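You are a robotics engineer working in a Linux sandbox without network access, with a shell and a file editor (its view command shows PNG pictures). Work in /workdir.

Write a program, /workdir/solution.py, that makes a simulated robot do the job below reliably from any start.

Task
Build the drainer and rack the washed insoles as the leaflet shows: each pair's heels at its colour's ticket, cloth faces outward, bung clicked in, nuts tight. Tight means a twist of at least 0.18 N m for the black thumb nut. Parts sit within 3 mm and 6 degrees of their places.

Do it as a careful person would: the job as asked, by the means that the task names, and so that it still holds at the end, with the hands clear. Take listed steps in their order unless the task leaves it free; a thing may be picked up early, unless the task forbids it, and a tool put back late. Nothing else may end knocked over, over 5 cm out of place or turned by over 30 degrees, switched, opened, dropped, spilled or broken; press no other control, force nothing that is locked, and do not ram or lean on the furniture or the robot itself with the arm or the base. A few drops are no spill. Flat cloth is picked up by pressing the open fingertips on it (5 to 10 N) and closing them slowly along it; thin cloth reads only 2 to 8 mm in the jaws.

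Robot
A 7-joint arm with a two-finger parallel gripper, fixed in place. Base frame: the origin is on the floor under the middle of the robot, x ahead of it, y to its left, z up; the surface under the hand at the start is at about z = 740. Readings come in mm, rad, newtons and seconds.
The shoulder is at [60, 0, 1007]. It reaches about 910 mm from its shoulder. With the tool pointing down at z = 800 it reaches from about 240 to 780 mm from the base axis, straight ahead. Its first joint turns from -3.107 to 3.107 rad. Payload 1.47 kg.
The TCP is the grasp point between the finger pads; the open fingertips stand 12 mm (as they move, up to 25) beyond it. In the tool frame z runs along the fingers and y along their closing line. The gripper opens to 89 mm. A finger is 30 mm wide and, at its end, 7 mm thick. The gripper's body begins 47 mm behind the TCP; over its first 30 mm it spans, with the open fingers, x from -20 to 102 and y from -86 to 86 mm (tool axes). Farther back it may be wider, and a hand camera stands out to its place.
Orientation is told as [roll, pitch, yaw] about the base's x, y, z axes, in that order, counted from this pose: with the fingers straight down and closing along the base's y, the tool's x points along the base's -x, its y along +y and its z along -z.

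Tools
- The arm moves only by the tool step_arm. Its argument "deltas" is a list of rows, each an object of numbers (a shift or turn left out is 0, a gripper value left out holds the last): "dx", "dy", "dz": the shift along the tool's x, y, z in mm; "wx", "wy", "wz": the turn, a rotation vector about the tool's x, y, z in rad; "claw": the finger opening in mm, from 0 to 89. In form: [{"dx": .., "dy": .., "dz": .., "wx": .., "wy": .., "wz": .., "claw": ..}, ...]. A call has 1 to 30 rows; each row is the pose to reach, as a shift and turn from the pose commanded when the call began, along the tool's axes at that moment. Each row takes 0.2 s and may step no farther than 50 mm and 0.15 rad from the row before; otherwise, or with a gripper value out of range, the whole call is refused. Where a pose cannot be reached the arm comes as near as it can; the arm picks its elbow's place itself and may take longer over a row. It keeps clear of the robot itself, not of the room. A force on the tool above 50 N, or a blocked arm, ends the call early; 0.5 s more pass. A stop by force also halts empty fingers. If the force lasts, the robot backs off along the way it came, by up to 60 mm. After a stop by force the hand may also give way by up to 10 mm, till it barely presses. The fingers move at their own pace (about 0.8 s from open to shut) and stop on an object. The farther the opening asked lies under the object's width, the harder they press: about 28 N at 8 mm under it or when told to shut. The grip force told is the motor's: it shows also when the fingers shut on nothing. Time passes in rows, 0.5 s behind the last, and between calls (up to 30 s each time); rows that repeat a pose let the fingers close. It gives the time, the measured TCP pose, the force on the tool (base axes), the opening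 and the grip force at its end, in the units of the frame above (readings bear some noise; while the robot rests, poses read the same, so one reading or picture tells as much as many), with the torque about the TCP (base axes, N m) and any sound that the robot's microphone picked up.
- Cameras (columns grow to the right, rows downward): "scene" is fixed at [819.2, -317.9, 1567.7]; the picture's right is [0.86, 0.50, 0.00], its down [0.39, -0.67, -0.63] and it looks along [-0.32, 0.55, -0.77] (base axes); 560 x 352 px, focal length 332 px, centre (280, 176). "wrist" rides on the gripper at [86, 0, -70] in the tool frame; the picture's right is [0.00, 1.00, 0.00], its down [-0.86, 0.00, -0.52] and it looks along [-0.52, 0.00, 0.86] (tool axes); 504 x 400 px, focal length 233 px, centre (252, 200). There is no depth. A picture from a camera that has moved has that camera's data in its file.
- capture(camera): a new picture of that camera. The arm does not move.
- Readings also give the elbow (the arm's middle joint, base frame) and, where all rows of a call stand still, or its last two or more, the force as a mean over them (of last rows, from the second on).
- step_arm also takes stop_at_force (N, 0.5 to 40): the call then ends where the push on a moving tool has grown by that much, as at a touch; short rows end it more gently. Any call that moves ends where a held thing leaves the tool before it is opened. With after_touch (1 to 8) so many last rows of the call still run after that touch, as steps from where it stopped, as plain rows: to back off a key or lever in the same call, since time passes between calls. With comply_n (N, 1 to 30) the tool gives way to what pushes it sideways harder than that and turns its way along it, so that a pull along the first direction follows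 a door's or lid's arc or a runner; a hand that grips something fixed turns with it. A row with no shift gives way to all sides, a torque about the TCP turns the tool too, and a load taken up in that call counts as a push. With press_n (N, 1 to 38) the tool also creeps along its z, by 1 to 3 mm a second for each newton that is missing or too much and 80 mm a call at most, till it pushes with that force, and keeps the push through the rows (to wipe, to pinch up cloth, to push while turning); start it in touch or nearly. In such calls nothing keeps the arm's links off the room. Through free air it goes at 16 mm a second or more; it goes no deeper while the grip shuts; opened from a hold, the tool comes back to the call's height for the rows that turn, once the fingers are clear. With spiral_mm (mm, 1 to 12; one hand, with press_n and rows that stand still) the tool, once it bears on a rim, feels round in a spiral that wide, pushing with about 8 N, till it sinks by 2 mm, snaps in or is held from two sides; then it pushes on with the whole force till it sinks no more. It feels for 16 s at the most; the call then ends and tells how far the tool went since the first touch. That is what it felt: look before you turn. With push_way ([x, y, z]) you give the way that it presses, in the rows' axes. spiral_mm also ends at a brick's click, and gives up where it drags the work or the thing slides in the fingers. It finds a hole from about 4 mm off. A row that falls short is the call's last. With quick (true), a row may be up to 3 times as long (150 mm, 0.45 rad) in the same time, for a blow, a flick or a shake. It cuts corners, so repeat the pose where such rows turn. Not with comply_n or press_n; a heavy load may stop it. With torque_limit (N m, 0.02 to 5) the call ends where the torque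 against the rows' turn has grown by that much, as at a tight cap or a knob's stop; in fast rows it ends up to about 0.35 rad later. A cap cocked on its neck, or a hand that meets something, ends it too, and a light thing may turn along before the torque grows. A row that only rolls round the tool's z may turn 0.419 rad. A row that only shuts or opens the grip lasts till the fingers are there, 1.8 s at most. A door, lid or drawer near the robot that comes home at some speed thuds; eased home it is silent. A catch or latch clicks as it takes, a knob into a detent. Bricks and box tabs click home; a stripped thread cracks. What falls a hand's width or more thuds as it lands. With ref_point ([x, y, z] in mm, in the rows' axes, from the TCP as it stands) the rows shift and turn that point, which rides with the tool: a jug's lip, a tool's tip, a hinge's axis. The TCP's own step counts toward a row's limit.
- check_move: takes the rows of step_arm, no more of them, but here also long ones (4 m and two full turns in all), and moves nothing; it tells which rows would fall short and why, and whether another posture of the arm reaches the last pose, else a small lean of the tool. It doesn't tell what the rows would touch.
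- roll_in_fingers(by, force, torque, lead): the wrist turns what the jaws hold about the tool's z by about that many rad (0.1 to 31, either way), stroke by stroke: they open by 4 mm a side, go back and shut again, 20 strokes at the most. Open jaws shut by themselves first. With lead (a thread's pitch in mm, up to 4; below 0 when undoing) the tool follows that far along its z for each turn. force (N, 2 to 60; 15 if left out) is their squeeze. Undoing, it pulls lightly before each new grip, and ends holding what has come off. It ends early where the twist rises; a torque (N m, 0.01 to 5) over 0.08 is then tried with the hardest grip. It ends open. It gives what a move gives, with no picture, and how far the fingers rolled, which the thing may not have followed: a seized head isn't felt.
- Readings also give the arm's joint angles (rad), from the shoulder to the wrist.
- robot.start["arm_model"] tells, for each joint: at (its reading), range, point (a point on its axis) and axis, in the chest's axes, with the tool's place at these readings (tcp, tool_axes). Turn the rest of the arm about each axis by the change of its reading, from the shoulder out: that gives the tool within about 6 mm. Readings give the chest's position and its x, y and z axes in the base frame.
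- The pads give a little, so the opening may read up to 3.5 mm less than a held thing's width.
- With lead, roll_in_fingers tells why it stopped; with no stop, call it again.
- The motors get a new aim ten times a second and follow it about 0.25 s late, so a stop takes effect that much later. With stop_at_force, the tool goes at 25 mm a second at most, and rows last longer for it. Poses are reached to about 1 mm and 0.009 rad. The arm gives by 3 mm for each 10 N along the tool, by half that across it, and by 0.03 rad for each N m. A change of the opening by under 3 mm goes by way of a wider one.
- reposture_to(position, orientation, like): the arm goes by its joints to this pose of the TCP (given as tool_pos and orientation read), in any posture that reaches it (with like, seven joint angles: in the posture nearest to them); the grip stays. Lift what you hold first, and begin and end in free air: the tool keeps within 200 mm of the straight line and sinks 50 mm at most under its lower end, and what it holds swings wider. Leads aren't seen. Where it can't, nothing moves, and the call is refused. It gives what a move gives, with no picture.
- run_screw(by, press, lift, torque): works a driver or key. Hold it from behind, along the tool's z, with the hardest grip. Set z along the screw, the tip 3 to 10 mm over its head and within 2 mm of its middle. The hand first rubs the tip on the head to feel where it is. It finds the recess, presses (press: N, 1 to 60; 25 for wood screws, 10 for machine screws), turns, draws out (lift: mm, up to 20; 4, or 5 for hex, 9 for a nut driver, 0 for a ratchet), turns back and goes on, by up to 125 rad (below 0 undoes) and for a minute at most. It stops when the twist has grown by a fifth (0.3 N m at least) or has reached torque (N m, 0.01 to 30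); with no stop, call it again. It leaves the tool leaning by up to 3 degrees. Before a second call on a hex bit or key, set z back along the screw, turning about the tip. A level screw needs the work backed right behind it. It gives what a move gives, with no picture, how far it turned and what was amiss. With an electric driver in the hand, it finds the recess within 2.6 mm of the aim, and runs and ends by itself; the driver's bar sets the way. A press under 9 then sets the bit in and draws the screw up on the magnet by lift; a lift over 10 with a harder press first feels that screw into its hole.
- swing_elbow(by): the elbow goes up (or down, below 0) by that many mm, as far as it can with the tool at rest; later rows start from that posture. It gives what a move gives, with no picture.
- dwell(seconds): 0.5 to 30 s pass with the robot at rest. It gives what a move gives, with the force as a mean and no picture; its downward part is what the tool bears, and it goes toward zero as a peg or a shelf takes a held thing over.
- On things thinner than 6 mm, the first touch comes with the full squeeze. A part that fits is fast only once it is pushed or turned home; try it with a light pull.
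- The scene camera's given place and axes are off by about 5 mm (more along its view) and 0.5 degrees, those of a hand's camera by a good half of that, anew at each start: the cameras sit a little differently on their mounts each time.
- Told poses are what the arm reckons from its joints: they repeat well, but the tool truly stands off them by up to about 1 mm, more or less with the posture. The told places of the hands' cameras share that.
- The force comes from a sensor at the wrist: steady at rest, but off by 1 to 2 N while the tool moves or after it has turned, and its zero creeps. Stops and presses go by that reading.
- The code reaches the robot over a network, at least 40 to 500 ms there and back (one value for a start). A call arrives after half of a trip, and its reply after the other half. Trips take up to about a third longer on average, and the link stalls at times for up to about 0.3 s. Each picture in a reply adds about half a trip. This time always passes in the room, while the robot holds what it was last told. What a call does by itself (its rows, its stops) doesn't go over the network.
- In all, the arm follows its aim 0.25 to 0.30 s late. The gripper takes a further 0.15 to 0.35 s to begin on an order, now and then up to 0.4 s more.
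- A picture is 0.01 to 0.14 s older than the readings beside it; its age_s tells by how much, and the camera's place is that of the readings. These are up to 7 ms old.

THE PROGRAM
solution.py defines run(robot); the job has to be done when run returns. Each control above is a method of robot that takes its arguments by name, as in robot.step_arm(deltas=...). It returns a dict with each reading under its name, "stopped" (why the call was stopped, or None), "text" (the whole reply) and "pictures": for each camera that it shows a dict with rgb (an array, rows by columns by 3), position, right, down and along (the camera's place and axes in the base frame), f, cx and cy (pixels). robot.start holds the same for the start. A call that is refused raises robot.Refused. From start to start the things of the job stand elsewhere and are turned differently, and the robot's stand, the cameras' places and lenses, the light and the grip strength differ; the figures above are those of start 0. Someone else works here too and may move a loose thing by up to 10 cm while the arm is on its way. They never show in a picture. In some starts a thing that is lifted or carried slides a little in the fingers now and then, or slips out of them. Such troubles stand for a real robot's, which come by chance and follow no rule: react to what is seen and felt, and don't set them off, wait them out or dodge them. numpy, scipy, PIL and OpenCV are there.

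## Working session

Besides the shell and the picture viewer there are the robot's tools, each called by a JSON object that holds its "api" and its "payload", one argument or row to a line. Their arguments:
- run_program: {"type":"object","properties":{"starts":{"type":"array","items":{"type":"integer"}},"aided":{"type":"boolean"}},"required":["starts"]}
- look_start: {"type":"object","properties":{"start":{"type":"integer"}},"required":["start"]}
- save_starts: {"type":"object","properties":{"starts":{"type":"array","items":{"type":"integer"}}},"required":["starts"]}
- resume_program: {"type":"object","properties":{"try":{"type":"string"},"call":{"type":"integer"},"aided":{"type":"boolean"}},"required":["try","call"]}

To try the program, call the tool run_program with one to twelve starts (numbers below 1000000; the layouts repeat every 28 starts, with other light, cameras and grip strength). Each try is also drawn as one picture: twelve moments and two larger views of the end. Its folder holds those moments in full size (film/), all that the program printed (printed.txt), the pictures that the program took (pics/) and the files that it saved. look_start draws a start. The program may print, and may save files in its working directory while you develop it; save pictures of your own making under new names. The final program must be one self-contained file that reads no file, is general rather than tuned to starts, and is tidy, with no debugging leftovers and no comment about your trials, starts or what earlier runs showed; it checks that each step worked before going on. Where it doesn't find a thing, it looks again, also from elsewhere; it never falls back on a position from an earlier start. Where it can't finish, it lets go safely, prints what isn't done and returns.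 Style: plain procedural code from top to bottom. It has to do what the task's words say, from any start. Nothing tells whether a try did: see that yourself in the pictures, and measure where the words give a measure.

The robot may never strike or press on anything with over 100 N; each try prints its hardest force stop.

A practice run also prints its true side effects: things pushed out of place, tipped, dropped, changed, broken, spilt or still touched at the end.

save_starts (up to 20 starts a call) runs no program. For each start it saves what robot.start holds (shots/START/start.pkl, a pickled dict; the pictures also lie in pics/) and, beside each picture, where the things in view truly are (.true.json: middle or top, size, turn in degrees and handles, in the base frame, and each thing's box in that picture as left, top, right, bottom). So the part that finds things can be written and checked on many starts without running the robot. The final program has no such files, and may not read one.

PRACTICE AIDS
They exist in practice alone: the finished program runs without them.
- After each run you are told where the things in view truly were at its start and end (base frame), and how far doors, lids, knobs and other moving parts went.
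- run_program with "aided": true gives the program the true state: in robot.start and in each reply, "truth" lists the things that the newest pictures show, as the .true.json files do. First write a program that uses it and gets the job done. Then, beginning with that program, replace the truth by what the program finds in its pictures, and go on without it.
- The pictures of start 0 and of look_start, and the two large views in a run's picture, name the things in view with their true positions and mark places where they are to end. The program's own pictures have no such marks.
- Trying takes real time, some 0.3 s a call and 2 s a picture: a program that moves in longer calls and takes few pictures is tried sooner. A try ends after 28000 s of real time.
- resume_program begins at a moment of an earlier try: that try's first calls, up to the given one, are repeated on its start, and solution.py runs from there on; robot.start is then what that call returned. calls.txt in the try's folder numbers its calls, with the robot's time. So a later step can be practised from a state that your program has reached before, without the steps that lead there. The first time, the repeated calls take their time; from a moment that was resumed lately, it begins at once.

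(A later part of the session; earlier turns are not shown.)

{"api": "run_program", "payload": {
  "starts": [9,18,20,21,26,27,31,32,33,34,35,143],
  "aided": true
}}

```text
start 9: the program ran to its end; ended at 1769 s after 994 calls; force stops 0; side effects: none; picture: runs/028_start9/film.png
truly, at the start (base frame, mm): drainer pan middle [399.0, 325.0, 824.0], turned -42.0 degrees; slotted comb middle [581.0, 217.0, 764.0], turned 47.0 degrees; slotted comb middle [596.0, 173.0, 764.0], turned 45.0 degrees; washed grey insole middle [208.0, 587.0, 792.0], turned -16.0 degrees; washed grey insole middle [127.0, 611.0, 792.0], turned -16.0 degrees; grey ticket middle [527.0, 7.0, 764.0], turned -43.0 degrees; washed blue insole middle [262.0, 571.0, 791.0], turned -16.0 degrees; washed blue insole middle [74.0, 627.0, 791.0], turned -16.0 degrees; blue ticket middle [463.0, 67.0, 764.0], turned -43.0 degrees; washed orange insole middle [154.0, 603.0, 789.0], turned -16.0 degrees; washed orange insole middle [235.0, 579.0, 789.0], turned -16.0 degrees; orange ticket middle [559.0, -23.0, 764.0], turned -43.0 degrees; washed purple insole middle [101.0, 619.0, 788.0], turned -16.0 degrees; washed purple insole middle [181.0, 595.0, 788.0], turned -16.0 degrees; purple ticket middle [495.0, 37.0, 764.0], turned -43.0 degrees; carrying handle middle [676.0, 196.0, 746.0], turned 46.0 degrees
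truly, at the end (base frame, mm): drainer pan middle [399.0, 325.0, 824.0], turned -41.0 degrees; slotted comb middle [359.0, 279.0, 772.0], turned -42.0 degrees; slotted comb middle [438.0, 369.0, 772.0], turned -41.0 degrees; washed grey insole middle [336.0, 401.0, 806.0], turned -41.0 degrees; washed grey insole middle [356.0, 382.0, 806.0], turned -41.0 degrees; grey ticket middle [249.0, 282.0, 770.0], turned 139.0 degrees; washed blue insole middle [377.0, 364.0, 805.0], turned -42.0 degrees; washed blue insole middle [399.0, 346.0, 805.0], turned -41.0 degrees; blue ticket middle [291.0, 245.0, 770.0], turned -41.0 degrees; washed orange insole middle [419.0, 327.0, 803.0], turned -41.0 degrees; washed orange insole middle [440.0, 308.0, 803.0], turned -41.0 degrees; orange ticket middle [333.0, 207.0, 770.0], turned -41.0 degrees; washed purple insole middle [461.0, 290.0, 802.0], turned -41.0 degrees; washed purple insole middle [482.0, 270.0, 802.0], turned -41.0 degrees; purple ticket middle [375.0, 171.0, 770.0], turned -41.0 degrees; carrying handle middle [399.0, 324.0, 889.0], turned -42.0 degrees
Trouble with the white comb: it slipped out of the fingers.
The drainer is built and the insoles are racked.

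start 18: the program ran to its end; ended at 1916 s after 949 calls; force stops 0; side effects: none; picture: runs/028_start18/film.png
truly, at the start (base frame, mm): drainer pan middle [468.0, 312.0, 824.0], turned -136.0 degrees; slotted comb middle [614.0, 182.0, 764.0], turned 44.0 degrees; slotted comb middle [669.0, 172.0, 764.0], turned 45.0 degrees; washed grey insole middle [216.0, 510.0, 792.0], turned -35.0 degrees; washed grey insole middle [147.0, 558.0, 792.0], turned -35.0 degrees; grey ticket middle [549.0, -10.0, 764.0], turned -44.0 degrees; washed blue insole middle [262.0, 478.0, 791.0], turned -35.0 degrees; washed blue insole middle [100.0, 590.0, 791.0], turned -35.0 degrees; blue ticket middle [487.0, 52.0, 764.0], turned -44.0 degrees; washed orange insole middle [170.0, 542.0, 789.0], turned -35.0 degrees; washed orange insole middle [239.0, 494.0, 789.0], turned -35.0 degrees; orange ticket middle [581.0, -41.0, 764.0], turned -44.0 degrees; washed purple insole middle [124.0, 574.0, 788.0], turned -35.0 degrees; washed purple insole middle [193.0, 526.0, 788.0], turned -35.0 degrees; purple ticket middle [518.0, 21.0, 764.0], turned -44.0 degrees; carrying handle middle [695.0, 133.0, 746.0], turned 43.0 degrees
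truly, at the end (base frame, mm): drainer pan middle [467.0, 312.0, 824.0], turned -136.0 degrees; slotted comb middle [424.0, 356.0, 772.0], turned 44.0 degrees; slotted comb middle [509.0, 270.0, 772.0], turned 44.0 degrees; washed grey insole middle [548.0, 370.0, 806.0], turned -136.0 degrees; washed grey insole middle [528.0, 350.0, 806.0], turned -135.0 degrees; grey ticket middle [436.0, 465.0, 770.0], turned 44.0 degrees; washed blue insole middle [507.0, 330.0, 805.0], turned -135.0 degrees; washed blue insole middle [487.0, 311.0, 805.0], turned -135.0 degrees; blue ticket middle [394.0, 425.0, 770.0], turned 44.0 degrees; washed orange insole middle [468.0, 291.0, 803.0], turned -136.0 degrees; washed orange insole middle [447.0, 271.0, 803.0], turned -135.0 degrees; orange ticket middle [355.0, 387.0, 770.0], turned 44.0 degrees; washed purple insole middle [427.0, 253.0, 802.0], turned -136.0 degrees; washed purple insole middle [408.0, 233.0, 802.0], turned -136.0 degrees; purple ticket middle [315.0, 348.0, 770.0], turned 44.0 degrees; carrying handle middle [467.0, 313.0, 889.0], turned 44.0 degrees
Trouble with the grey insole: it slipped out of the fingers.
The drainer is built and the insoles are racked.

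start 20: the program ran to its end; ended at 2111 s after 984 calls; force stops 0; side effects: none; picture: runs/028_start20/film.png
truly, at the start (base frame, mm): drainer pan middle [331.0, 394.0, 824.0], turned -44.0 degrees; slotted comb middle [511.0, 258.0, 764.0], turned -131.0 degrees; slotted comb middle [490.0, 519.0, 764.0], turned 126.0 degrees; washed grey insole middle [174.0, 656.0, 792.0], turned -28.0 degrees; washed grey insole middle [100.0, 696.0, 792.0], turned -28.0 degrees; grey ticket middle [461.0, 74.0, 764.0], turned -38.0 degrees; washed blue insole middle [223.0, 629.0, 791.0], turned -28.0 degrees; washed blue insole middle [51.0, 723.0, 791.0], turned -28.0 degrees; blue ticket middle [392.0, 128.0, 764.0], turned -38.0 degrees; washed orange insole middle [124.0, 683.0, 789.0], turned -28.0 degrees; washed orange insole middle [198.0, 642.0, 789.0], turned -28.0 degrees; orange ticket middle [496.0, 47.0, 764.0], turned -38.0 degrees; washed purple insole middle [75.0, 709.0, 788.0], turned -28.0 degrees; washed purple insole middle [149.0, 669.0, 788.0], turned -28.0 degrees; purple ticket middle [427.0, 101.0, 764.0], turned -38.0 degrees; carrying handle middle [570.0, 247.0, 746.0], turned 44.0 degrees
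truly, at the end (base frame, mm): drainer pan middle [331.0, 393.0, 824.0], turned -44.0 degrees; slotted comb middle [372.0, 436.0, 772.0], turned -44.0 degrees; slotted comb middle [288.0, 349.0, 772.0], turned 136.0 degrees; washed grey insole middle [270.0, 472.0, 806.0], turned -43.0 degrees; washed grey insole middle [290.0, 452.0, 806.0], turned -44.0 degrees; grey ticket middle [179.0, 356.0, 770.0], turned 136.0 degrees; washed blue insole middle [311.0, 433.0, 805.0], turned -44.0 degrees; washed blue insole middle [330.0, 413.0, 805.0], turned -44.0 degrees; blue ticket middle [219.0, 317.0, 770.0], turned 136.0 degrees; washed orange insole middle [351.0, 394.0, 803.0], turned -44.0 degrees; washed orange insole middle [371.0, 375.0, 803.0], turned -43.0 degrees; orange ticket middle [259.0, 279.0, 770.0], turned 136.0 degrees; washed purple insole middle [391.0, 355.0, 802.0], turned -44.0 degrees; washed purple insole middle [412.0, 337.0, 802.0], turned -44.0 degrees; purple ticket middle [300.0, 239.0, 770.0], turned -44.0 degrees; carrying handle middle [329.0, 393.0, 889.0], turned 136.0 degrees
Trouble with the purple insole: the pan is not where it was.
Trouble with the purple insole: the pan is not where it was.
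Trouble with the purple insole: the pan is not where it was.
Trouble with the purple insole: the pan is not where it was.
The drainer is built and the insoles are racked.

start 21: the program ran to its end; ended at 1997 s after 1104 calls; force stops 0; side effects: none; picture: runs/028_start21/film.png
truly, at the start (base frame, mm): drainer pan middle [472.0, -57.0, 824.0], turned -175.0 degrees; slotted comb middle [509.0, -252.0, 764.0], turned 0.0 degrees; slotted comb middle [600.0, -290.0, 764.0], turned 178.0 degrees; washed grey insole middle [501.0, 266.0, 792.0], turned -89.0 degrees; washed grey insole middle [499.0, 350.0, 792.0], turned -89.0 degrees; grey ticket middle [335.0, -368.0, 764.0], turned -76.0 degrees; washed blue insole middle [502.0, 210.0, 791.0], turned -89.0 degrees; washed blue insole middle [497.0, 406.0, 791.0], turned -89.0 degrees; blue ticket middle [315.0, -282.0, 764.0], turned -76.0 degrees; washed orange insole middle [499.0, 322.0, 789.0], turned -89.0 degrees; washed orange insole middle [501.0, 238.0, 789.0], turned -89.0 degrees; orange ticket middle [346.0, -411.0, 764.0], turned -76.0 degrees; washed purple insole middle [498.0, 378.0, 788.0], turned -89.0 degrees; washed purple insole middle [500.0, 294.0, 788.0], turned -89.0 degrees; purple ticket middle [325.0, -325.0, 764.0], turned -76.0 degrees; carrying handle middle [636.0, -373.0, 746.0], turned -2.0 degrees
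truly, at the end (base frame, mm): drainer pan middle [472.0, -57.0, 824.0], turned -176.0 degrees; slotted comb middle [476.0, -116.0, 772.0], turned 4.0 degrees; slotted comb middle [467.0, 4.0, 772.0], turned -176.0 degrees; washed grey insole middle [570.0, -64.0, 806.0], turned -175.0 degrees; washed grey insole middle [542.0, -66.0, 806.0], turned -175.0 degrees; grey ticket middle [545.0, 82.0, 770.0], turned 5.0 degrees; washed blue insole middle [514.0, -69.0, 805.0], turned -175.0 degrees; washed blue insole middle [487.0, -70.0, 805.0], turned -175.0 degrees; blue ticket middle [489.0, 77.0, 770.0], turned 4.0 degrees; washed orange insole middle [458.0, -73.0, 803.0], turned -175.0 degrees; washed orange insole middle [430.0, -75.0, 803.0], turned -175.0 degrees; orange ticket middle [433.0, 72.0, 770.0], turned 5.0 degrees; washed purple insole middle [402.0, -76.0, 802.0], turned -175.0 degrees; washed purple insole middle [375.0, -78.0, 802.0], turned -175.0 degrees; purple ticket middle [378.0, 69.0, 770.0], turned 4.0 degrees; carrying handle middle [472.0, -56.0, 889.0], turned 4.0 degrees
Trouble with the black post: it slipped out of the fingers.
The drainer is built and the insoles are racked.

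start 26: the program ran to its end; ended at 811 s after 525 calls; force stops 0; side effects: none; picture: runs/028_start26/film.png
truly, at the start (base frame, mm): drainer pan middle [532.0, 94.0, 824.0], turned -179.0 degrees; slotted comb middle [588.0, -84.0, 764.0], turned -1.0 degrees; slotted comb middle [557.0, -122.0, 764.0], turned -2.0 degrees; washed grey insole middle [600.0, 371.0, 792.0], turned -87.0 degrees; washed grey insole middle [596.0, 455.0, 792.0], turned -87.0 degrees; grey ticket middle [366.0, -179.0, 764.0], turned -82.0 degrees; washed blue insole middle [603.0, 315.0, 791.0], turned -87.0 degrees; washed blue insole middle [593.0, 511.0, 791.0], turned -87.0 degrees; blue ticket middle [354.0, -92.0, 764.0], turned -82.0 degrees; washed orange insole middle [597.0, 427.0, 789.0], turned -87.0 degrees; washed orange insole middle [602.0, 343.0, 789.0], turned -87.0 degrees; orange ticket middle [372.0, -223.0, 764.0], turned -82.0 degrees; washed purple insole middle [594.0, 483.0, 788.0], turned -87.0 degrees; washed purple insole middle [599.0, 399.0, 788.0], turned -87.0 degrees; purple ticket middle [360.0, -136.0, 764.0], turned -82.0 degrees; carrying handle middle [586.0, -201.0, 746.0], turned 0.0 degrees
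truly, at the end (base frame, mm): drainer pan middle [532.0, 94.0, 824.0], turned -179.0 degrees; slotted comb middle [531.0, 155.0, 772.0], turned 1.0 degrees; slotted comb middle [533.0, 34.0, 772.0], turned 1.0 degrees; washed grey insole middle [600.0, 371.0, 792.0], turned -87.0 degrees; washed grey insole middle [596.0, 455.0, 792.0], turned -87.0 degrees; grey ticket middle [615.0, 227.0, 770.0], turned 1.0 degrees; washed blue insole middle [603.0, 315.0, 791.0], turned -87.0 degrees; washed blue insole middle [593.0, 511.0, 791.0], turned -87.0 degrees; blue ticket middle [557.0, 226.0, 770.0], turned 1.0 degrees; washed orange insole middle [597.0, 427.0, 789.0], turned -87.0 degrees; washed orange insole middle [602.0, 343.0, 789.0], turned -87.0 degrees; orange ticket middle [503.0, 225.0, 770.0], turned 1.0 degrees; washed purple insole middle [594.0, 483.0, 788.0], turned -87.0 degrees; washed purple insole middle [599.0, 399.0, 788.0], turned -87.0 degrees; purple ticket middle [431.0, 113.0, 751.0], turned -14.0 degrees; carrying handle middle [586.0, -201.0, 746.0], turned 0.0 degrees
Trouble with the white comb: it slipped out of the fingers.
Trouble with the white comb: it did not go home.
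Trouble with the purple ticket: it slipped out of the fingers.
Trouble with the purple ticket: the fingers did not get hold of it.
Stopped: no way to grip the purple ticket was found.
Not done: purple ticket, grey insole, grey insole, blue insole, blue insole, orange insole, orange insole, purple insole, purple insole, black post, black post, teal handle, black nut, black nut.

start 27: the program ran to its end; ended at 1924 s after 899 calls; force stops 0; side effects: none; picture: runs/028_start27/film.png
truly, at the start (base frame, mm): drainer pan middle [425.0, 297.0, 824.0], turned -47.0 degrees; slotted comb middle [571.0, 182.0, 764.0], turned 44.0 degrees; slotted comb middle [662.0, 166.0, 764.0], turned 46.0 degrees; washed grey insole middle [220.0, 495.0, 792.0], turned -47.0 degrees; washed grey insole middle [162.0, 557.0, 792.0], turned -47.0 degrees; grey ticket middle [570.0, -26.0, 764.0], turned -51.0 degrees; washed blue insole middle [258.0, 454.0, 791.0], turned -47.0 degrees; washed blue insole middle [124.0, 598.0, 791.0], turned -47.0 degrees; blue ticket middle [515.0, 42.0, 764.0], turned -51.0 degrees; washed orange insole middle [182.0, 536.0, 789.0], turned -47.0 degrees; washed orange insole middle [239.0, 475.0, 789.0], turned -47.0 degrees; orange ticket middle [597.0, -61.0, 764.0], turned -51.0 degrees; washed purple insole middle [143.0, 577.0, 788.0], turned -47.0 degrees; washed purple insole middle [201.0, 516.0, 788.0], turned -47.0 degrees; purple ticket middle [542.0, 8.0, 764.0], turned -51.0 degrees; carrying handle middle [716.0, 158.0, 746.0], turned 45.0 degrees
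truly, at the end (base frame, mm): drainer pan middle [424.0, 296.0, 824.0], turned -47.0 degrees; slotted comb middle [380.0, 254.0, 772.0], turned 133.0 degrees; slotted comb middle [467.0, 337.0, 772.0], turned -47.0 degrees; washed grey insole middle [368.0, 378.0, 806.0], turned -47.0 degrees; washed grey insole middle [387.0, 357.0, 806.0], turned -47.0 degrees; grey ticket middle [270.0, 266.0, 770.0], turned 133.0 degrees; washed blue insole middle [406.0, 337.0, 805.0], turned -47.0 degrees; washed blue insole middle [426.0, 317.0, 805.0], turned -47.0 degrees; blue ticket middle [309.0, 226.0, 770.0], turned -47.0 degrees; washed orange insole middle [444.0, 297.0, 803.0], turned -46.0 degrees; washed orange insole middle [464.0, 276.0, 803.0], turned -47.0 degrees; orange ticket middle [348.0, 186.0, 770.0], turned -47.0 degrees; washed purple insole middle [483.0, 255.0, 802.0], turned -46.0 degrees; washed purple insole middle [502.0, 235.0, 802.0], turned -47.0 degrees; purple ticket middle [386.0, 144.0, 770.0], turned -47.0 degrees; carrying handle middle [423.0, 295.0, 889.0], turned -47.0 degrees
The drainer is built and the insoles are racked.

start 31: the program ran to its end; ended at 3118 s after 1688 calls; force stops 0; side effects: none; picture: runs/028_start31/film.png
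truly, at the start (base frame, mm): drainer pan middle [410.0, 291.0, 824.0], turned -44.0 degrees; slotted comb middle [617.0, 181.0, 764.0], turned 48.0 degrees; slotted comb middle [646.0, 151.0, 764.0], turned 45.0 degrees; washed grey insole middle [289.0, 561.0, 792.0], turned -35.0 degrees; washed grey insole middle [220.0, 609.0, 792.0], turned -35.0 degrees; grey ticket middle [533.0, 11.0, 764.0], turned -45.0 degrees; washed blue insole middle [334.0, 528.0, 791.0], turned -35.0 degrees; washed blue insole middle [174.0, 641.0, 791.0], turned -35.0 degrees; blue ticket middle [470.0, 73.0, 764.0], turned -45.0 degrees; washed orange insole middle [243.0, 593.0, 789.0], turned -35.0 degrees; washed orange insole middle [312.0, 545.0, 789.0], turned -35.0 degrees; orange ticket middle [564.0, -20.0, 764.0], turned -45.0 degrees; washed purple insole middle [197.0, 625.0, 788.0], turned -35.0 degrees; washed purple insole middle [266.0, 577.0, 788.0], turned -35.0 degrees; purple ticket middle [501.0, 42.0, 764.0], turned -45.0 degrees; carrying handle middle [770.0, 275.0, 746.0], turned -43.0 degrees
truly, at the end (base frame, mm): drainer pan middle [410.0, 290.0, 824.0], turned -44.0 degrees; slotted comb middle [367.0, 246.0, 772.0], turned -44.0 degrees; slotted comb middle [451.0, 333.0, 772.0], turned -44.0 degrees; washed grey insole middle [349.0, 369.0, 806.0], turned -44.0 degrees; washed grey insole middle [369.0, 350.0, 806.0], turned -44.0 degrees; grey ticket middle [257.0, 254.0, 770.0], turned 136.0 degrees; washed blue insole middle [390.0, 330.0, 805.0], turned -44.0 degrees; washed blue insole middle [410.0, 311.0, 805.0], turned -44.0 degrees; blue ticket middle [297.0, 215.0, 770.0], turned -44.0 degrees; washed orange insole middle [429.0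, 291.0, 803.0], turned -44.0 degrees; washed orange insole middle [450.0, 273.0, 803.0], turned -44.0 degrees; orange ticket middle [337.0, 176.0, 770.0], turned -44.0 degrees; washed purple insole middle [469.0, 252.0, 802.0], turned -44.0 degrees; washed purple insole middle [491.0, 233.0, 802.0], turned -44.0 degrees; purple ticket middle [378.0, 137.0, 770.0], turned -44.0 degrees; carrying handle middle [408.0, 290.0, 889.0], turned -44.0 degrees
Trouble with the white comb: it slipped out of the fingers.
solution.py:1014: UserWarning: Gimbal lock detected. Setting third angle to zero since it is not possible to uniquely determine all angles.
  swing_to(path[0])
Trouble with the orange insole: the pan is not where it was.
Trouble with the black post: it slipped out of the fingers.
Trouble with the teal handle: it did not go home.
Trouble with the teal handle: it slipped out of the fingers.
Trouble with the teal handle: it did not go home.
Trouble with the teal handle: it slipped out of the fingers.
Trouble with the black nut: a move fell short.
The drainer is built and the insoles are racked.

start 32: the program ran to its end; ended at 1581 s after 862 calls; force stops 0; side effects: none; picture: runs/028_start32/film.png
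truly, at the start (base frame, mm): drainer pan middle [371.0, 318.0, 824.0], turned -44.0 degrees; slotted comb middle [561.0, 229.0, 764.0], turned 45.0 degrees; slotted comb middle [554.0, 440.0, 764.0], turned 111.0 degrees; washed grey insole middle [174.0, 554.0, 792.0], turned -48.0 degrees; washed grey insole middle [117.0, 616.0, 792.0], turned -48.0 degrees; grey ticket middle [507.0, -1.0, 764.0], turned -44.0 degrees; washed blue insole middle [212.0, 513.0, 791.0], turned -48.0 degrees; washed blue insole middle [79.0, 658.0, 791.0], turned -48.0 degrees; blue ticket middle [444.0, 60.0, 764.0], turned -44.0 degrees; washed orange insole middle [136.0, 596.0, 789.0], turned -48.0 degrees; washed orange insole middle [193.0, 534.0, 789.0], turned -48.0 degrees; orange ticket middle [539.0, -32.0, 764.0], turned -44.0 degrees; washed purple insole middle [98.0, 637.0, 788.0], turned -48.0 degrees; washed purple insole middle [155.0, 575.0, 788.0], turned -48.0 degrees; purple ticket middle [476.0, 29.0, 764.0], turned -44.0 degrees; carrying handle middle [654.0, 200.0, 746.0], turned 33.0 degrees
truly, at the end (base frame, mm): drainer pan middle [370.0, 317.0, 824.0], turned -44.0 degrees; slotted comb middle [412.0, 360.0, 772.0], turned 136.0 degrees; slotted comb middle [328.0, 274.0, 772.0], turned -44.0 degrees; washed grey insole middle [311.0, 396.0, 806.0], turned -44.0 degrees; washed grey insole middle [331.0, 377.0, 806.0], turned -44.0 degrees; grey ticket middle [218.0, 282.0, 770.0], turned 136.0 degrees; washed blue insole middle [351.0, 358.0, 805.0], turned -44.0 degrees; washed blue insole middle [371.0, 338.0, 805.0], turned -44.0 degrees; blue ticket middle [259.0, 242.0, 770.0], turned 136.0 degrees; washed orange insole middle [390.0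, 318.0, 803.0], turned -44.0 degrees; washed orange insole middle [410.0, 298.0, 803.0], turned -44.0 degrees; orange ticket middle [297.0, 203.0, 770.0], turned -44.0 degrees; washed purple insole middle [431.0, 279.0, 802.0], turned -44.0 degrees; washed purple insole middle [451.0, 260.0, 802.0], turned -44.0 degrees; purple ticket middle [339.0, 164.0, 770.0], turned -44.0 degrees; carrying handle middle [370.0, 316.0, 889.0], turned -44.0 degrees
The drainer is built and the insoles are racked.

start 33: the program ran to its end; ended at 1619 s after 847 calls; force stops 0; side effects: none; picture: runs/028_start33/film.png
truly, at the start (base frame, mm): drainer pan middle [411.0, 350.0, 824.0], turned -45.0 degrees; slotted comb middle [602.0, 256.0, 764.0], turned 49.0 degrees; slotted comb middle [641.0, 221.0, 764.0], turned 42.0 degrees; washed grey insole middle [180.0, 524.0, 792.0], turned -59.0 degrees; washed grey insole middle [137.0, 595.0, 792.0], turned -59.0 degrees; grey ticket middle [500.0, 43.0, 764.0], turned -57.0 degrees; washed blue insole middle [210.0, 476.0, 791.0], turned -59.0 degrees; washed blue insole middle [107.0, 643.0, 791.0], turned -59.0 degrees; blue ticket middle [452.0, 117.0, 764.0], turned -57.0 degrees; washed orange insole middle [151.0, 571.0, 789.0], turned -59.0 degrees; washed orange insole middle [195.0, 500.0, 789.0], turned -59.0 degrees; orange ticket middle [524.0, 6.0, 764.0], turned -57.0 degrees; washed purple insole middle [122.0, 619.0, 788.0], turned -59.0 degrees; washed purple insole middle [166.0, 547.0, 788.0], turned -59.0 degrees; purple ticket middle [476.0, 80.0, 764.0], turned -57.0 degrees; carrying handle middle [725.0, 242.0, 746.0], turned 44.0 degrees
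truly, at the end (base frame, mm): drainer pan middle [411.0, 350.0, 824.0], turned -44.0 degrees; slotted comb middle [368.0, 306.0, 772.0], turned 136.0 degrees; slotted comb middle [452.0, 392.0, 772.0], turned -44.0 degrees; washed grey insole middle [352.0, 429.0, 806.0], turned -45.0 degrees; washed grey insole middle [371.0, 410.0, 806.0], turned -45.0 degrees; grey ticket middle [258.0, 314.0, 770.0], turned 136.0 degrees; washed blue insole middle [391.0, 391.0, 805.0], turned -44.0 degrees; washed blue insole middle [412.0, 371.0, 805.0], turned -44.0 degrees; blue ticket middle [298.0, 274.0, 770.0], turned 136.0 degrees; washed orange insole middle [431.0, 350.0, 803.0], turned -44.0 degrees; washed orange insole middle [452.0, 331.0, 803.0], turned -44.0 degrees; orange ticket middle [338.0, 236.0, 770.0], turned -44.0 degrees; washed purple insole middle [471.0, 311.0, 802.0], turned -44.0 degrees; washed purple insole middle [491.0, 291.0, 802.0], turned -44.0 degrees; purple ticket middle [378.0, 196.0, 770.0], turned -44.0 degrees; carrying handle middle [410.0, 349.0, 889.0], turned -45.0 degrees
The drainer is built and the insoles are racked.

start 34: the program ran to its end; ended at 1751 s after 954 calls; force stops 0; side effects: none; picture: runs/028_start34/film.png
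truly, at the start (base frame, mm): drainer pan middle [484.0, -44.0, 824.0], turned 179.0 degrees; slotted comb middle [254.0, -67.0, 764.0], turned 91.0 degrees; slotted comb middle [706.0, -494.0, 764.0], turned 11.0 degrees; washed grey insole middle [457.0, 270.0, 792.0], turned -72.0 degrees; washed grey insole middle [432.0, 350.0, 792.0], turned -72.0 degrees; grey ticket middle [317.0, -335.0, 764.0], turned -85.0 degrees; washed blue insole middle [474.0, 217.0, 791.0], turned -72.0 degrees; washed blue insole middle [415.0, 404.0, 791.0], turned -72.0 degrees; blue ticket middle [309.0, -247.0, 764.0], turned -85.0 degrees; washed orange insole middle [440.0, 324.0, 789.0], turned -72.0 degrees; washed orange insole middle [466.0, 244.0, 789.0], turned -72.0 degrees; orange ticket middle [322.0, -379.0, 764.0], turned -85.0 degrees; washed purple insole middle [449.0, 297.0, 788.0], turned -72.0 degrees; purple ticket middle [313.0, -291.0, 764.0], turned -85.0 degrees; carrying handle middle [585.0, -287.0, 746.0], turned -4.0 degrees; handle post middle [609.0, -373.0, 817.0], turned -103.0 degrees
truly, at the end (base frame, mm): drainer pan middle [484.0, -44.0, 824.0], turned 179.0 degrees; slotted comb middle [483.0, -103.0, 772.0], turned 179.0 degrees; slotted comb middle [485.0, 18.0, 772.0], turned 179.0 degrees; washed grey insole middle [581.0, -61.0, 806.0], turned 179.0 degrees; washed grey insole middle [553.0, -60.0, 806.0], turned 179.0 degrees; washed blue insole middle [525.0, -60.0, 805.0], turned 179.0 degrees; washed blue insole middle [498.0, -59.0, 805.0], turned 179.0 degrees; washed orange insole middle [469.0, -57.0, 803.0], turned 179.0 degrees; washed orange insole middle [441.0, -57.0, 803.0], turned 179.0 degrees; washed purple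 insole middle [413.0, -56.0, 802.0], turned 179.0 degrees; washed purple insole middle [386.0, -55.0, 802.0], turned 179.0 degrees; purple ticket middle [403.0, 90.0, 770.0], turned -1.0 degrees; carrying handle middle [483.0, -42.0, 889.0], turned -1.0 degrees; handle post middle [346.0, -40.0, 815.0], turned -76.0 degrees; handle post middle [622.0, -46.0, 815.0], turned -77.0 degrees; drain bung middle [484.0, -43.0, 760.0], turned -99.0 degrees
The drainer is built and the insoles are racked.

start 35: the program ran to its end; ended at 1728 s after 973 calls; force stops 0; side effects: none; picture: runs/028_start35/film.png
truly, at the start (base frame, mm): drainer pan middle [405.0, 39.0, 824.0], turned -89.0 degrees; slotted comb middle [495.0, -150.0, 764.0], turned 0.0 degrees; slotted comb middle [438.0, -197.0, 764.0], turned -3.0 degrees; washed grey insole middle [480.0, 349.0, 792.0], turned -102.0 degrees; washed grey insole middle [497.0, 431.0, 792.0], turned -102.0 degrees; grey ticket middle [276.0, -293.0, 764.0], turned -91.0 degrees; washed blue insole middle [468.0, 294.0, 791.0], turned -102.0 degrees; washed blue insole middle [509.0, 486.0, 791.0], turned -102.0 degrees; blue ticket middle [277.0, -205.0, 764.0], turned -91.0 degrees; washed orange insole middle [491.0, 404.0, 789.0], turned -102.0 degrees; washed orange insole middle [474.0, 322.0, 789.0], turned -102.0 degrees; orange ticket middle [275.0, -337.0, 764.0], turned -91.0 degrees; washed purple insole middle [503.0, 459.0, 788.0], turned -102.0 degrees; washed purple insole middle [485.0, 377.0, 788.0], turned -102.0 degrees; purple ticket middle [276.0, -249.0, 764.0], turned -91.0 degrees; carrying handle middle [490.0, -267.0, 746.0], turned 2.0 degrees
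truly, at the end (base frame, mm): drainer pan middle [405.0, 39.0, 824.0], turned -89.0 degrees; slotted comb middle [344.0, 38.0, 772.0], turned 91.0 degrees; slotted comb middle [464.0, 41.0, 772.0], turned 91.0 degrees; washed grey insole middle [419.0, 137.0, 806.0], turned -88.0 degrees; washed grey insole middle [419.0, 109.0, 806.0], turned -89.0 degrees; grey ticket middle [271.0, 120.0, 770.0], turned 91.0 degrees; washed blue insole middle [419.0, 82.0, 805.0], turned -89.0 degrees; washed blue insole middle [420.0, 53.0, 805.0], turned -89.0 degrees; blue ticket middle [272.0, 64.0, 770.0], turned 91.0 degrees; washed orange insole middle [420.0, 26.0, 803.0], turned -89.0 degrees; washed orange insole middle [421.0, -2.0, 803.0], turned -88.0 degrees; orange ticket middle [273.0, 9.0, 770.0], turned -89.0 degrees; washed purple insole middle [421.0, -31.0, 802.0], turned -89.0 degrees; washed purple insole middle [422.0, -59.0, 802.0], turned -89.0 degrees; purple ticket middle [275.0, -47.0, 770.0], turned -89.0 degrees; carrying handle middle [404.0, 40.0, 889.0], turned 91.0 degrees
Trouble with the black post: it slipped out of the fingers.
The drainer is built and the insoles are racked.

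start 143: the program ran to its end; ended at 1735 s after 902 calls; force stops 0; side effects: none; picture: runs/028_start143/film.png
truly, at the start (base frame, mm): drainer pan middle [410.0, 291.0, 824.0], turned -44.0 degrees; slotted comb middle [617.0, 181.0, 764.0], turned 48.0 degrees; slotted comb middle [646.0, 151.0, 764.0], turned 45.0 degrees; washed grey insole middle [289.0, 561.0, 792.0], turned -35.0 degrees; washed grey insole middle [220.0, 609.0, 792.0], turned -35.0 degrees; grey ticket middle [533.0, 11.0, 764.0], turned -45.0 degrees; washed blue insole middle [334.0, 528.0, 791.0], turned -35.0 degrees; washed blue insole middle [174.0, 641.0, 791.0], turned -35.0 degrees; blue ticket middle [470.0, 73.0, 764.0], turned -45.0 degrees; washed orange insole middle [243.0, 593.0, 789.0], turned -35.0 degrees; washed orange insole middle [312.0, 545.0, 789.0], turned -35.0 degrees; orange ticket middle [564.0, -20.0, 764.0], turned -45.0 degrees; washed purple insole middle [197.0, 625.0, 788.0], turned -35.0 degrees; washed purple insole middle [266.0, 577.0, 788.0], turned -35.0 degrees; purple ticket middle [501.0, 42.0, 764.0], turned -45.0 degrees; carrying handle middle [770.0, 275.0, 746.0], turned -43.0 degrees
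truly, at the end (base frame, mm): drainer pan middle [409.0, 290.0, 824.0], turned -44.0 degrees; slotted comb middle [367.0, 246.0, 772.0], turned -44.0 degrees; slotted comb middle [451.0, 333.0, 772.0], turned -44.0 degrees; washed grey insole middle [349.0, 369.0, 806.0], turned -44.0 degrees; washed grey insole middle [369.0, 349.0, 806.0], turned -44.0 degrees; grey ticket middle [257.0, 253.0, 770.0], turned 136.0 degrees; washed blue insole middle [390.0, 329.0, 805.0], turned -44.0 degrees; washed blue insole middle [410.0, 312.0, 805.0], turned -44.0 degrees; blue ticket middle [298.0, 214.0, 770.0], turned -44.0 degrees; washed orange insole middle [429.0, 290.0, 803.0], turned -44.0 degrees; washed orange insole middle [450.0, 272.0, 803.0], turned -44.0 degrees; orange ticket middle [338.0, 175.0, 770.0], turned -44.0 degrees; washed purple insole middle [470.0, 252.0, 802.0], turned -44.0 degrees; washed purple insole middle [490.0, 232.0, 802.0], turned -44.0 degrees; purple ticket middle [378.0, 137.0, 770.0], turned -45.0 degrees; carrying handle middle [408.0, 289.0, 889.0], turned 136.0 degrees
The drainer is built and the insoles are racked.
```

```bash
cd /workdir; for s in 9 18 20 21 26 31 35; do echo == $s; ./K 028_start$s '!' 600; done; ./K 028_start31 'again insole' | tr '\n' ' '; grep -h -B3 'pan is not' runs/028_start{20,31}/log.txt | cut -c1-150 | head -30; grep -B6 'fell short' runs/028_start31/log.txt | cut -c1-200
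```

```text
== 9
145 white comb; g 14; !it slipped out of the fingers; #41 1.37; F0.00; g 47; sd 1.14; g 14; home 0.15; placed 0.54
== 18
316 grey insole; g 5.50; !it slipped out of the fingers; #67 1.18; g 5.50; home 0.40; placed 0.69
== 20
537 purple insole; g 5.70; !the pan is not where it was; sd 0.05; g 5.70; !the pan is not where it was; sd 0.10; g 5.70; !the pan is not where it was; sd 0.10; g 5.70; !the pan is not where it was; sd 0.15; g 5.70; home -0.19; placed 0.72
== 21
563 black post; g 17; !it slipped out of the fingers; #106 1.40; g 18; home 1.61; placed 0.61
== 26
111 white comb; g 14; !it slipped out of the fingers; #36 0.97; g 14; home 0.10; placed 0.50
178 white comb; g 14; home 31; !it did not go home; sd 11; #49 1.07; g 14; home 0.10; placed 0.51
455 purple ticket; g 6.10; !it slipped out of the fingers; #73 1.28; F0.00; g 0.00; !no hold; #80 1.13
== 31
180 white comb; g 14; !it slipped out of the fingers; #48 1.09; F0.00; g 48; sd 0.78; g 14; home 0.73; placed 0.57
550 orange insole; g 5.60; !the pan is not where it was; sd 23; g 5.60; home 0.02; placed 0.81; g 5.60; sd -0.08; placed 0.76
735 black post; g 17; !it slipped out of the fingers; #135 1.39; F1.00; g 17; sd 0.58; g 17; home -3.98; placed 0.79
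859 teal handle; g 25; home 1.62; placed 0.41; g 25; home 29; !it did not go home; sd -1.44; #157 1.25; g 25; !it slipped out of the fingers; #164 1.17; g 25; home 0.32; placed 0.34; g 25; home 36; !it did not go home; sd 4.56; #176 1.27; g 25; !it slipped out of the fingers; #183 1.18; g 25; home 3.97; placed 0.41
1397 black nut; !a move fell short; #195 1.58; g 26; home 0.52
== 35
593 black post; g 17; !it slipped out of the fingers; #116 1.38; g 17; home 0.11; placed 0.75
1637 again insole; placed 0.78 1645 again insole; placed 0.73 1651 again insole; placed 0.83 1657 again insole; placed 0.73 1663 again insole; placed 0.82 1669 again insole; placed 0.81 1675 again insole; placed 0.79 1681 again insole; placed 0.77  552  99 1085  pan 0.22 327.5 391.7 739.9 -45.29
 552  99 1085   carry 10 [180] [144 181 277]
 553  99 1089   settle carried [ 0.06 -0. -0.06 -0. -0.07 0. 0.05]
 555 100 1090  TROUBLE the pan is not where it was
--
 577 103 1149  pan 0.17 326.3 391.4 739.9 -45.56
 577 103 1149   carry 10 [179] [144 181 277]
 578 103 1153   settle carried [ 0.06 0. -0.06 -0. -0.06 0. 0.04]
 580 104 1154  TROUBLE the pan is not where it was
--
 602 107 1214  pan 0.15 327.3 391.8 739.9 -45.24
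 602 107 1214   carry 10 [179] [144 181 277]
 603 107 1217   settle carried [ 0.07 -0. -0.07 -0. -0.07 0. 0.05]
 605 108 1219  TROUBLE the pan is not where it was
--
 627 111 1277  pan 0.23 326.6 391.0 739.9 -45.72
 627 111 1277   carry 10 [179] [144 180 276]
 628 111 1281   settle carried [ 0.06 -0. -0.06 0. -0.05 0. 0.04]
 630 112 1283  TROUBLE the pan is not where it was
--
 565 100 1083  pan 0.30 405.1 287.9 740.0 -46.67
 565 100 1083   carry 15 [221 235 220] [169 203 220 357]
 566 100 1089   settle carried [ 0.08 0. -0.06 -0. -0.05 0.01 0.04]
 568 101 1090  TROUBLE the pan is not where it was
1387 185 2464  home 3.97
1397 187 2478  placed 0.41 [ 4.63 -2.84 -10.17] [ 6.71 -27.05]
1397 187 2478 STEP black nut 714.6 38.0 740.0 26.61
1400 188 2482  MOVED stand 0.38 (0.60 0.50) 694.2 125.6 740.0 52.01 694.5 125.7 740.0 52.21
1400 188 2482  plan 0.01 ([ 0. 0. 27.58] 0.00 0)
1405 189 2492  seen 0.83 [ 0.54 -0.41 -0. ]
1407 189 2496  TROUBLE a move fell short
```

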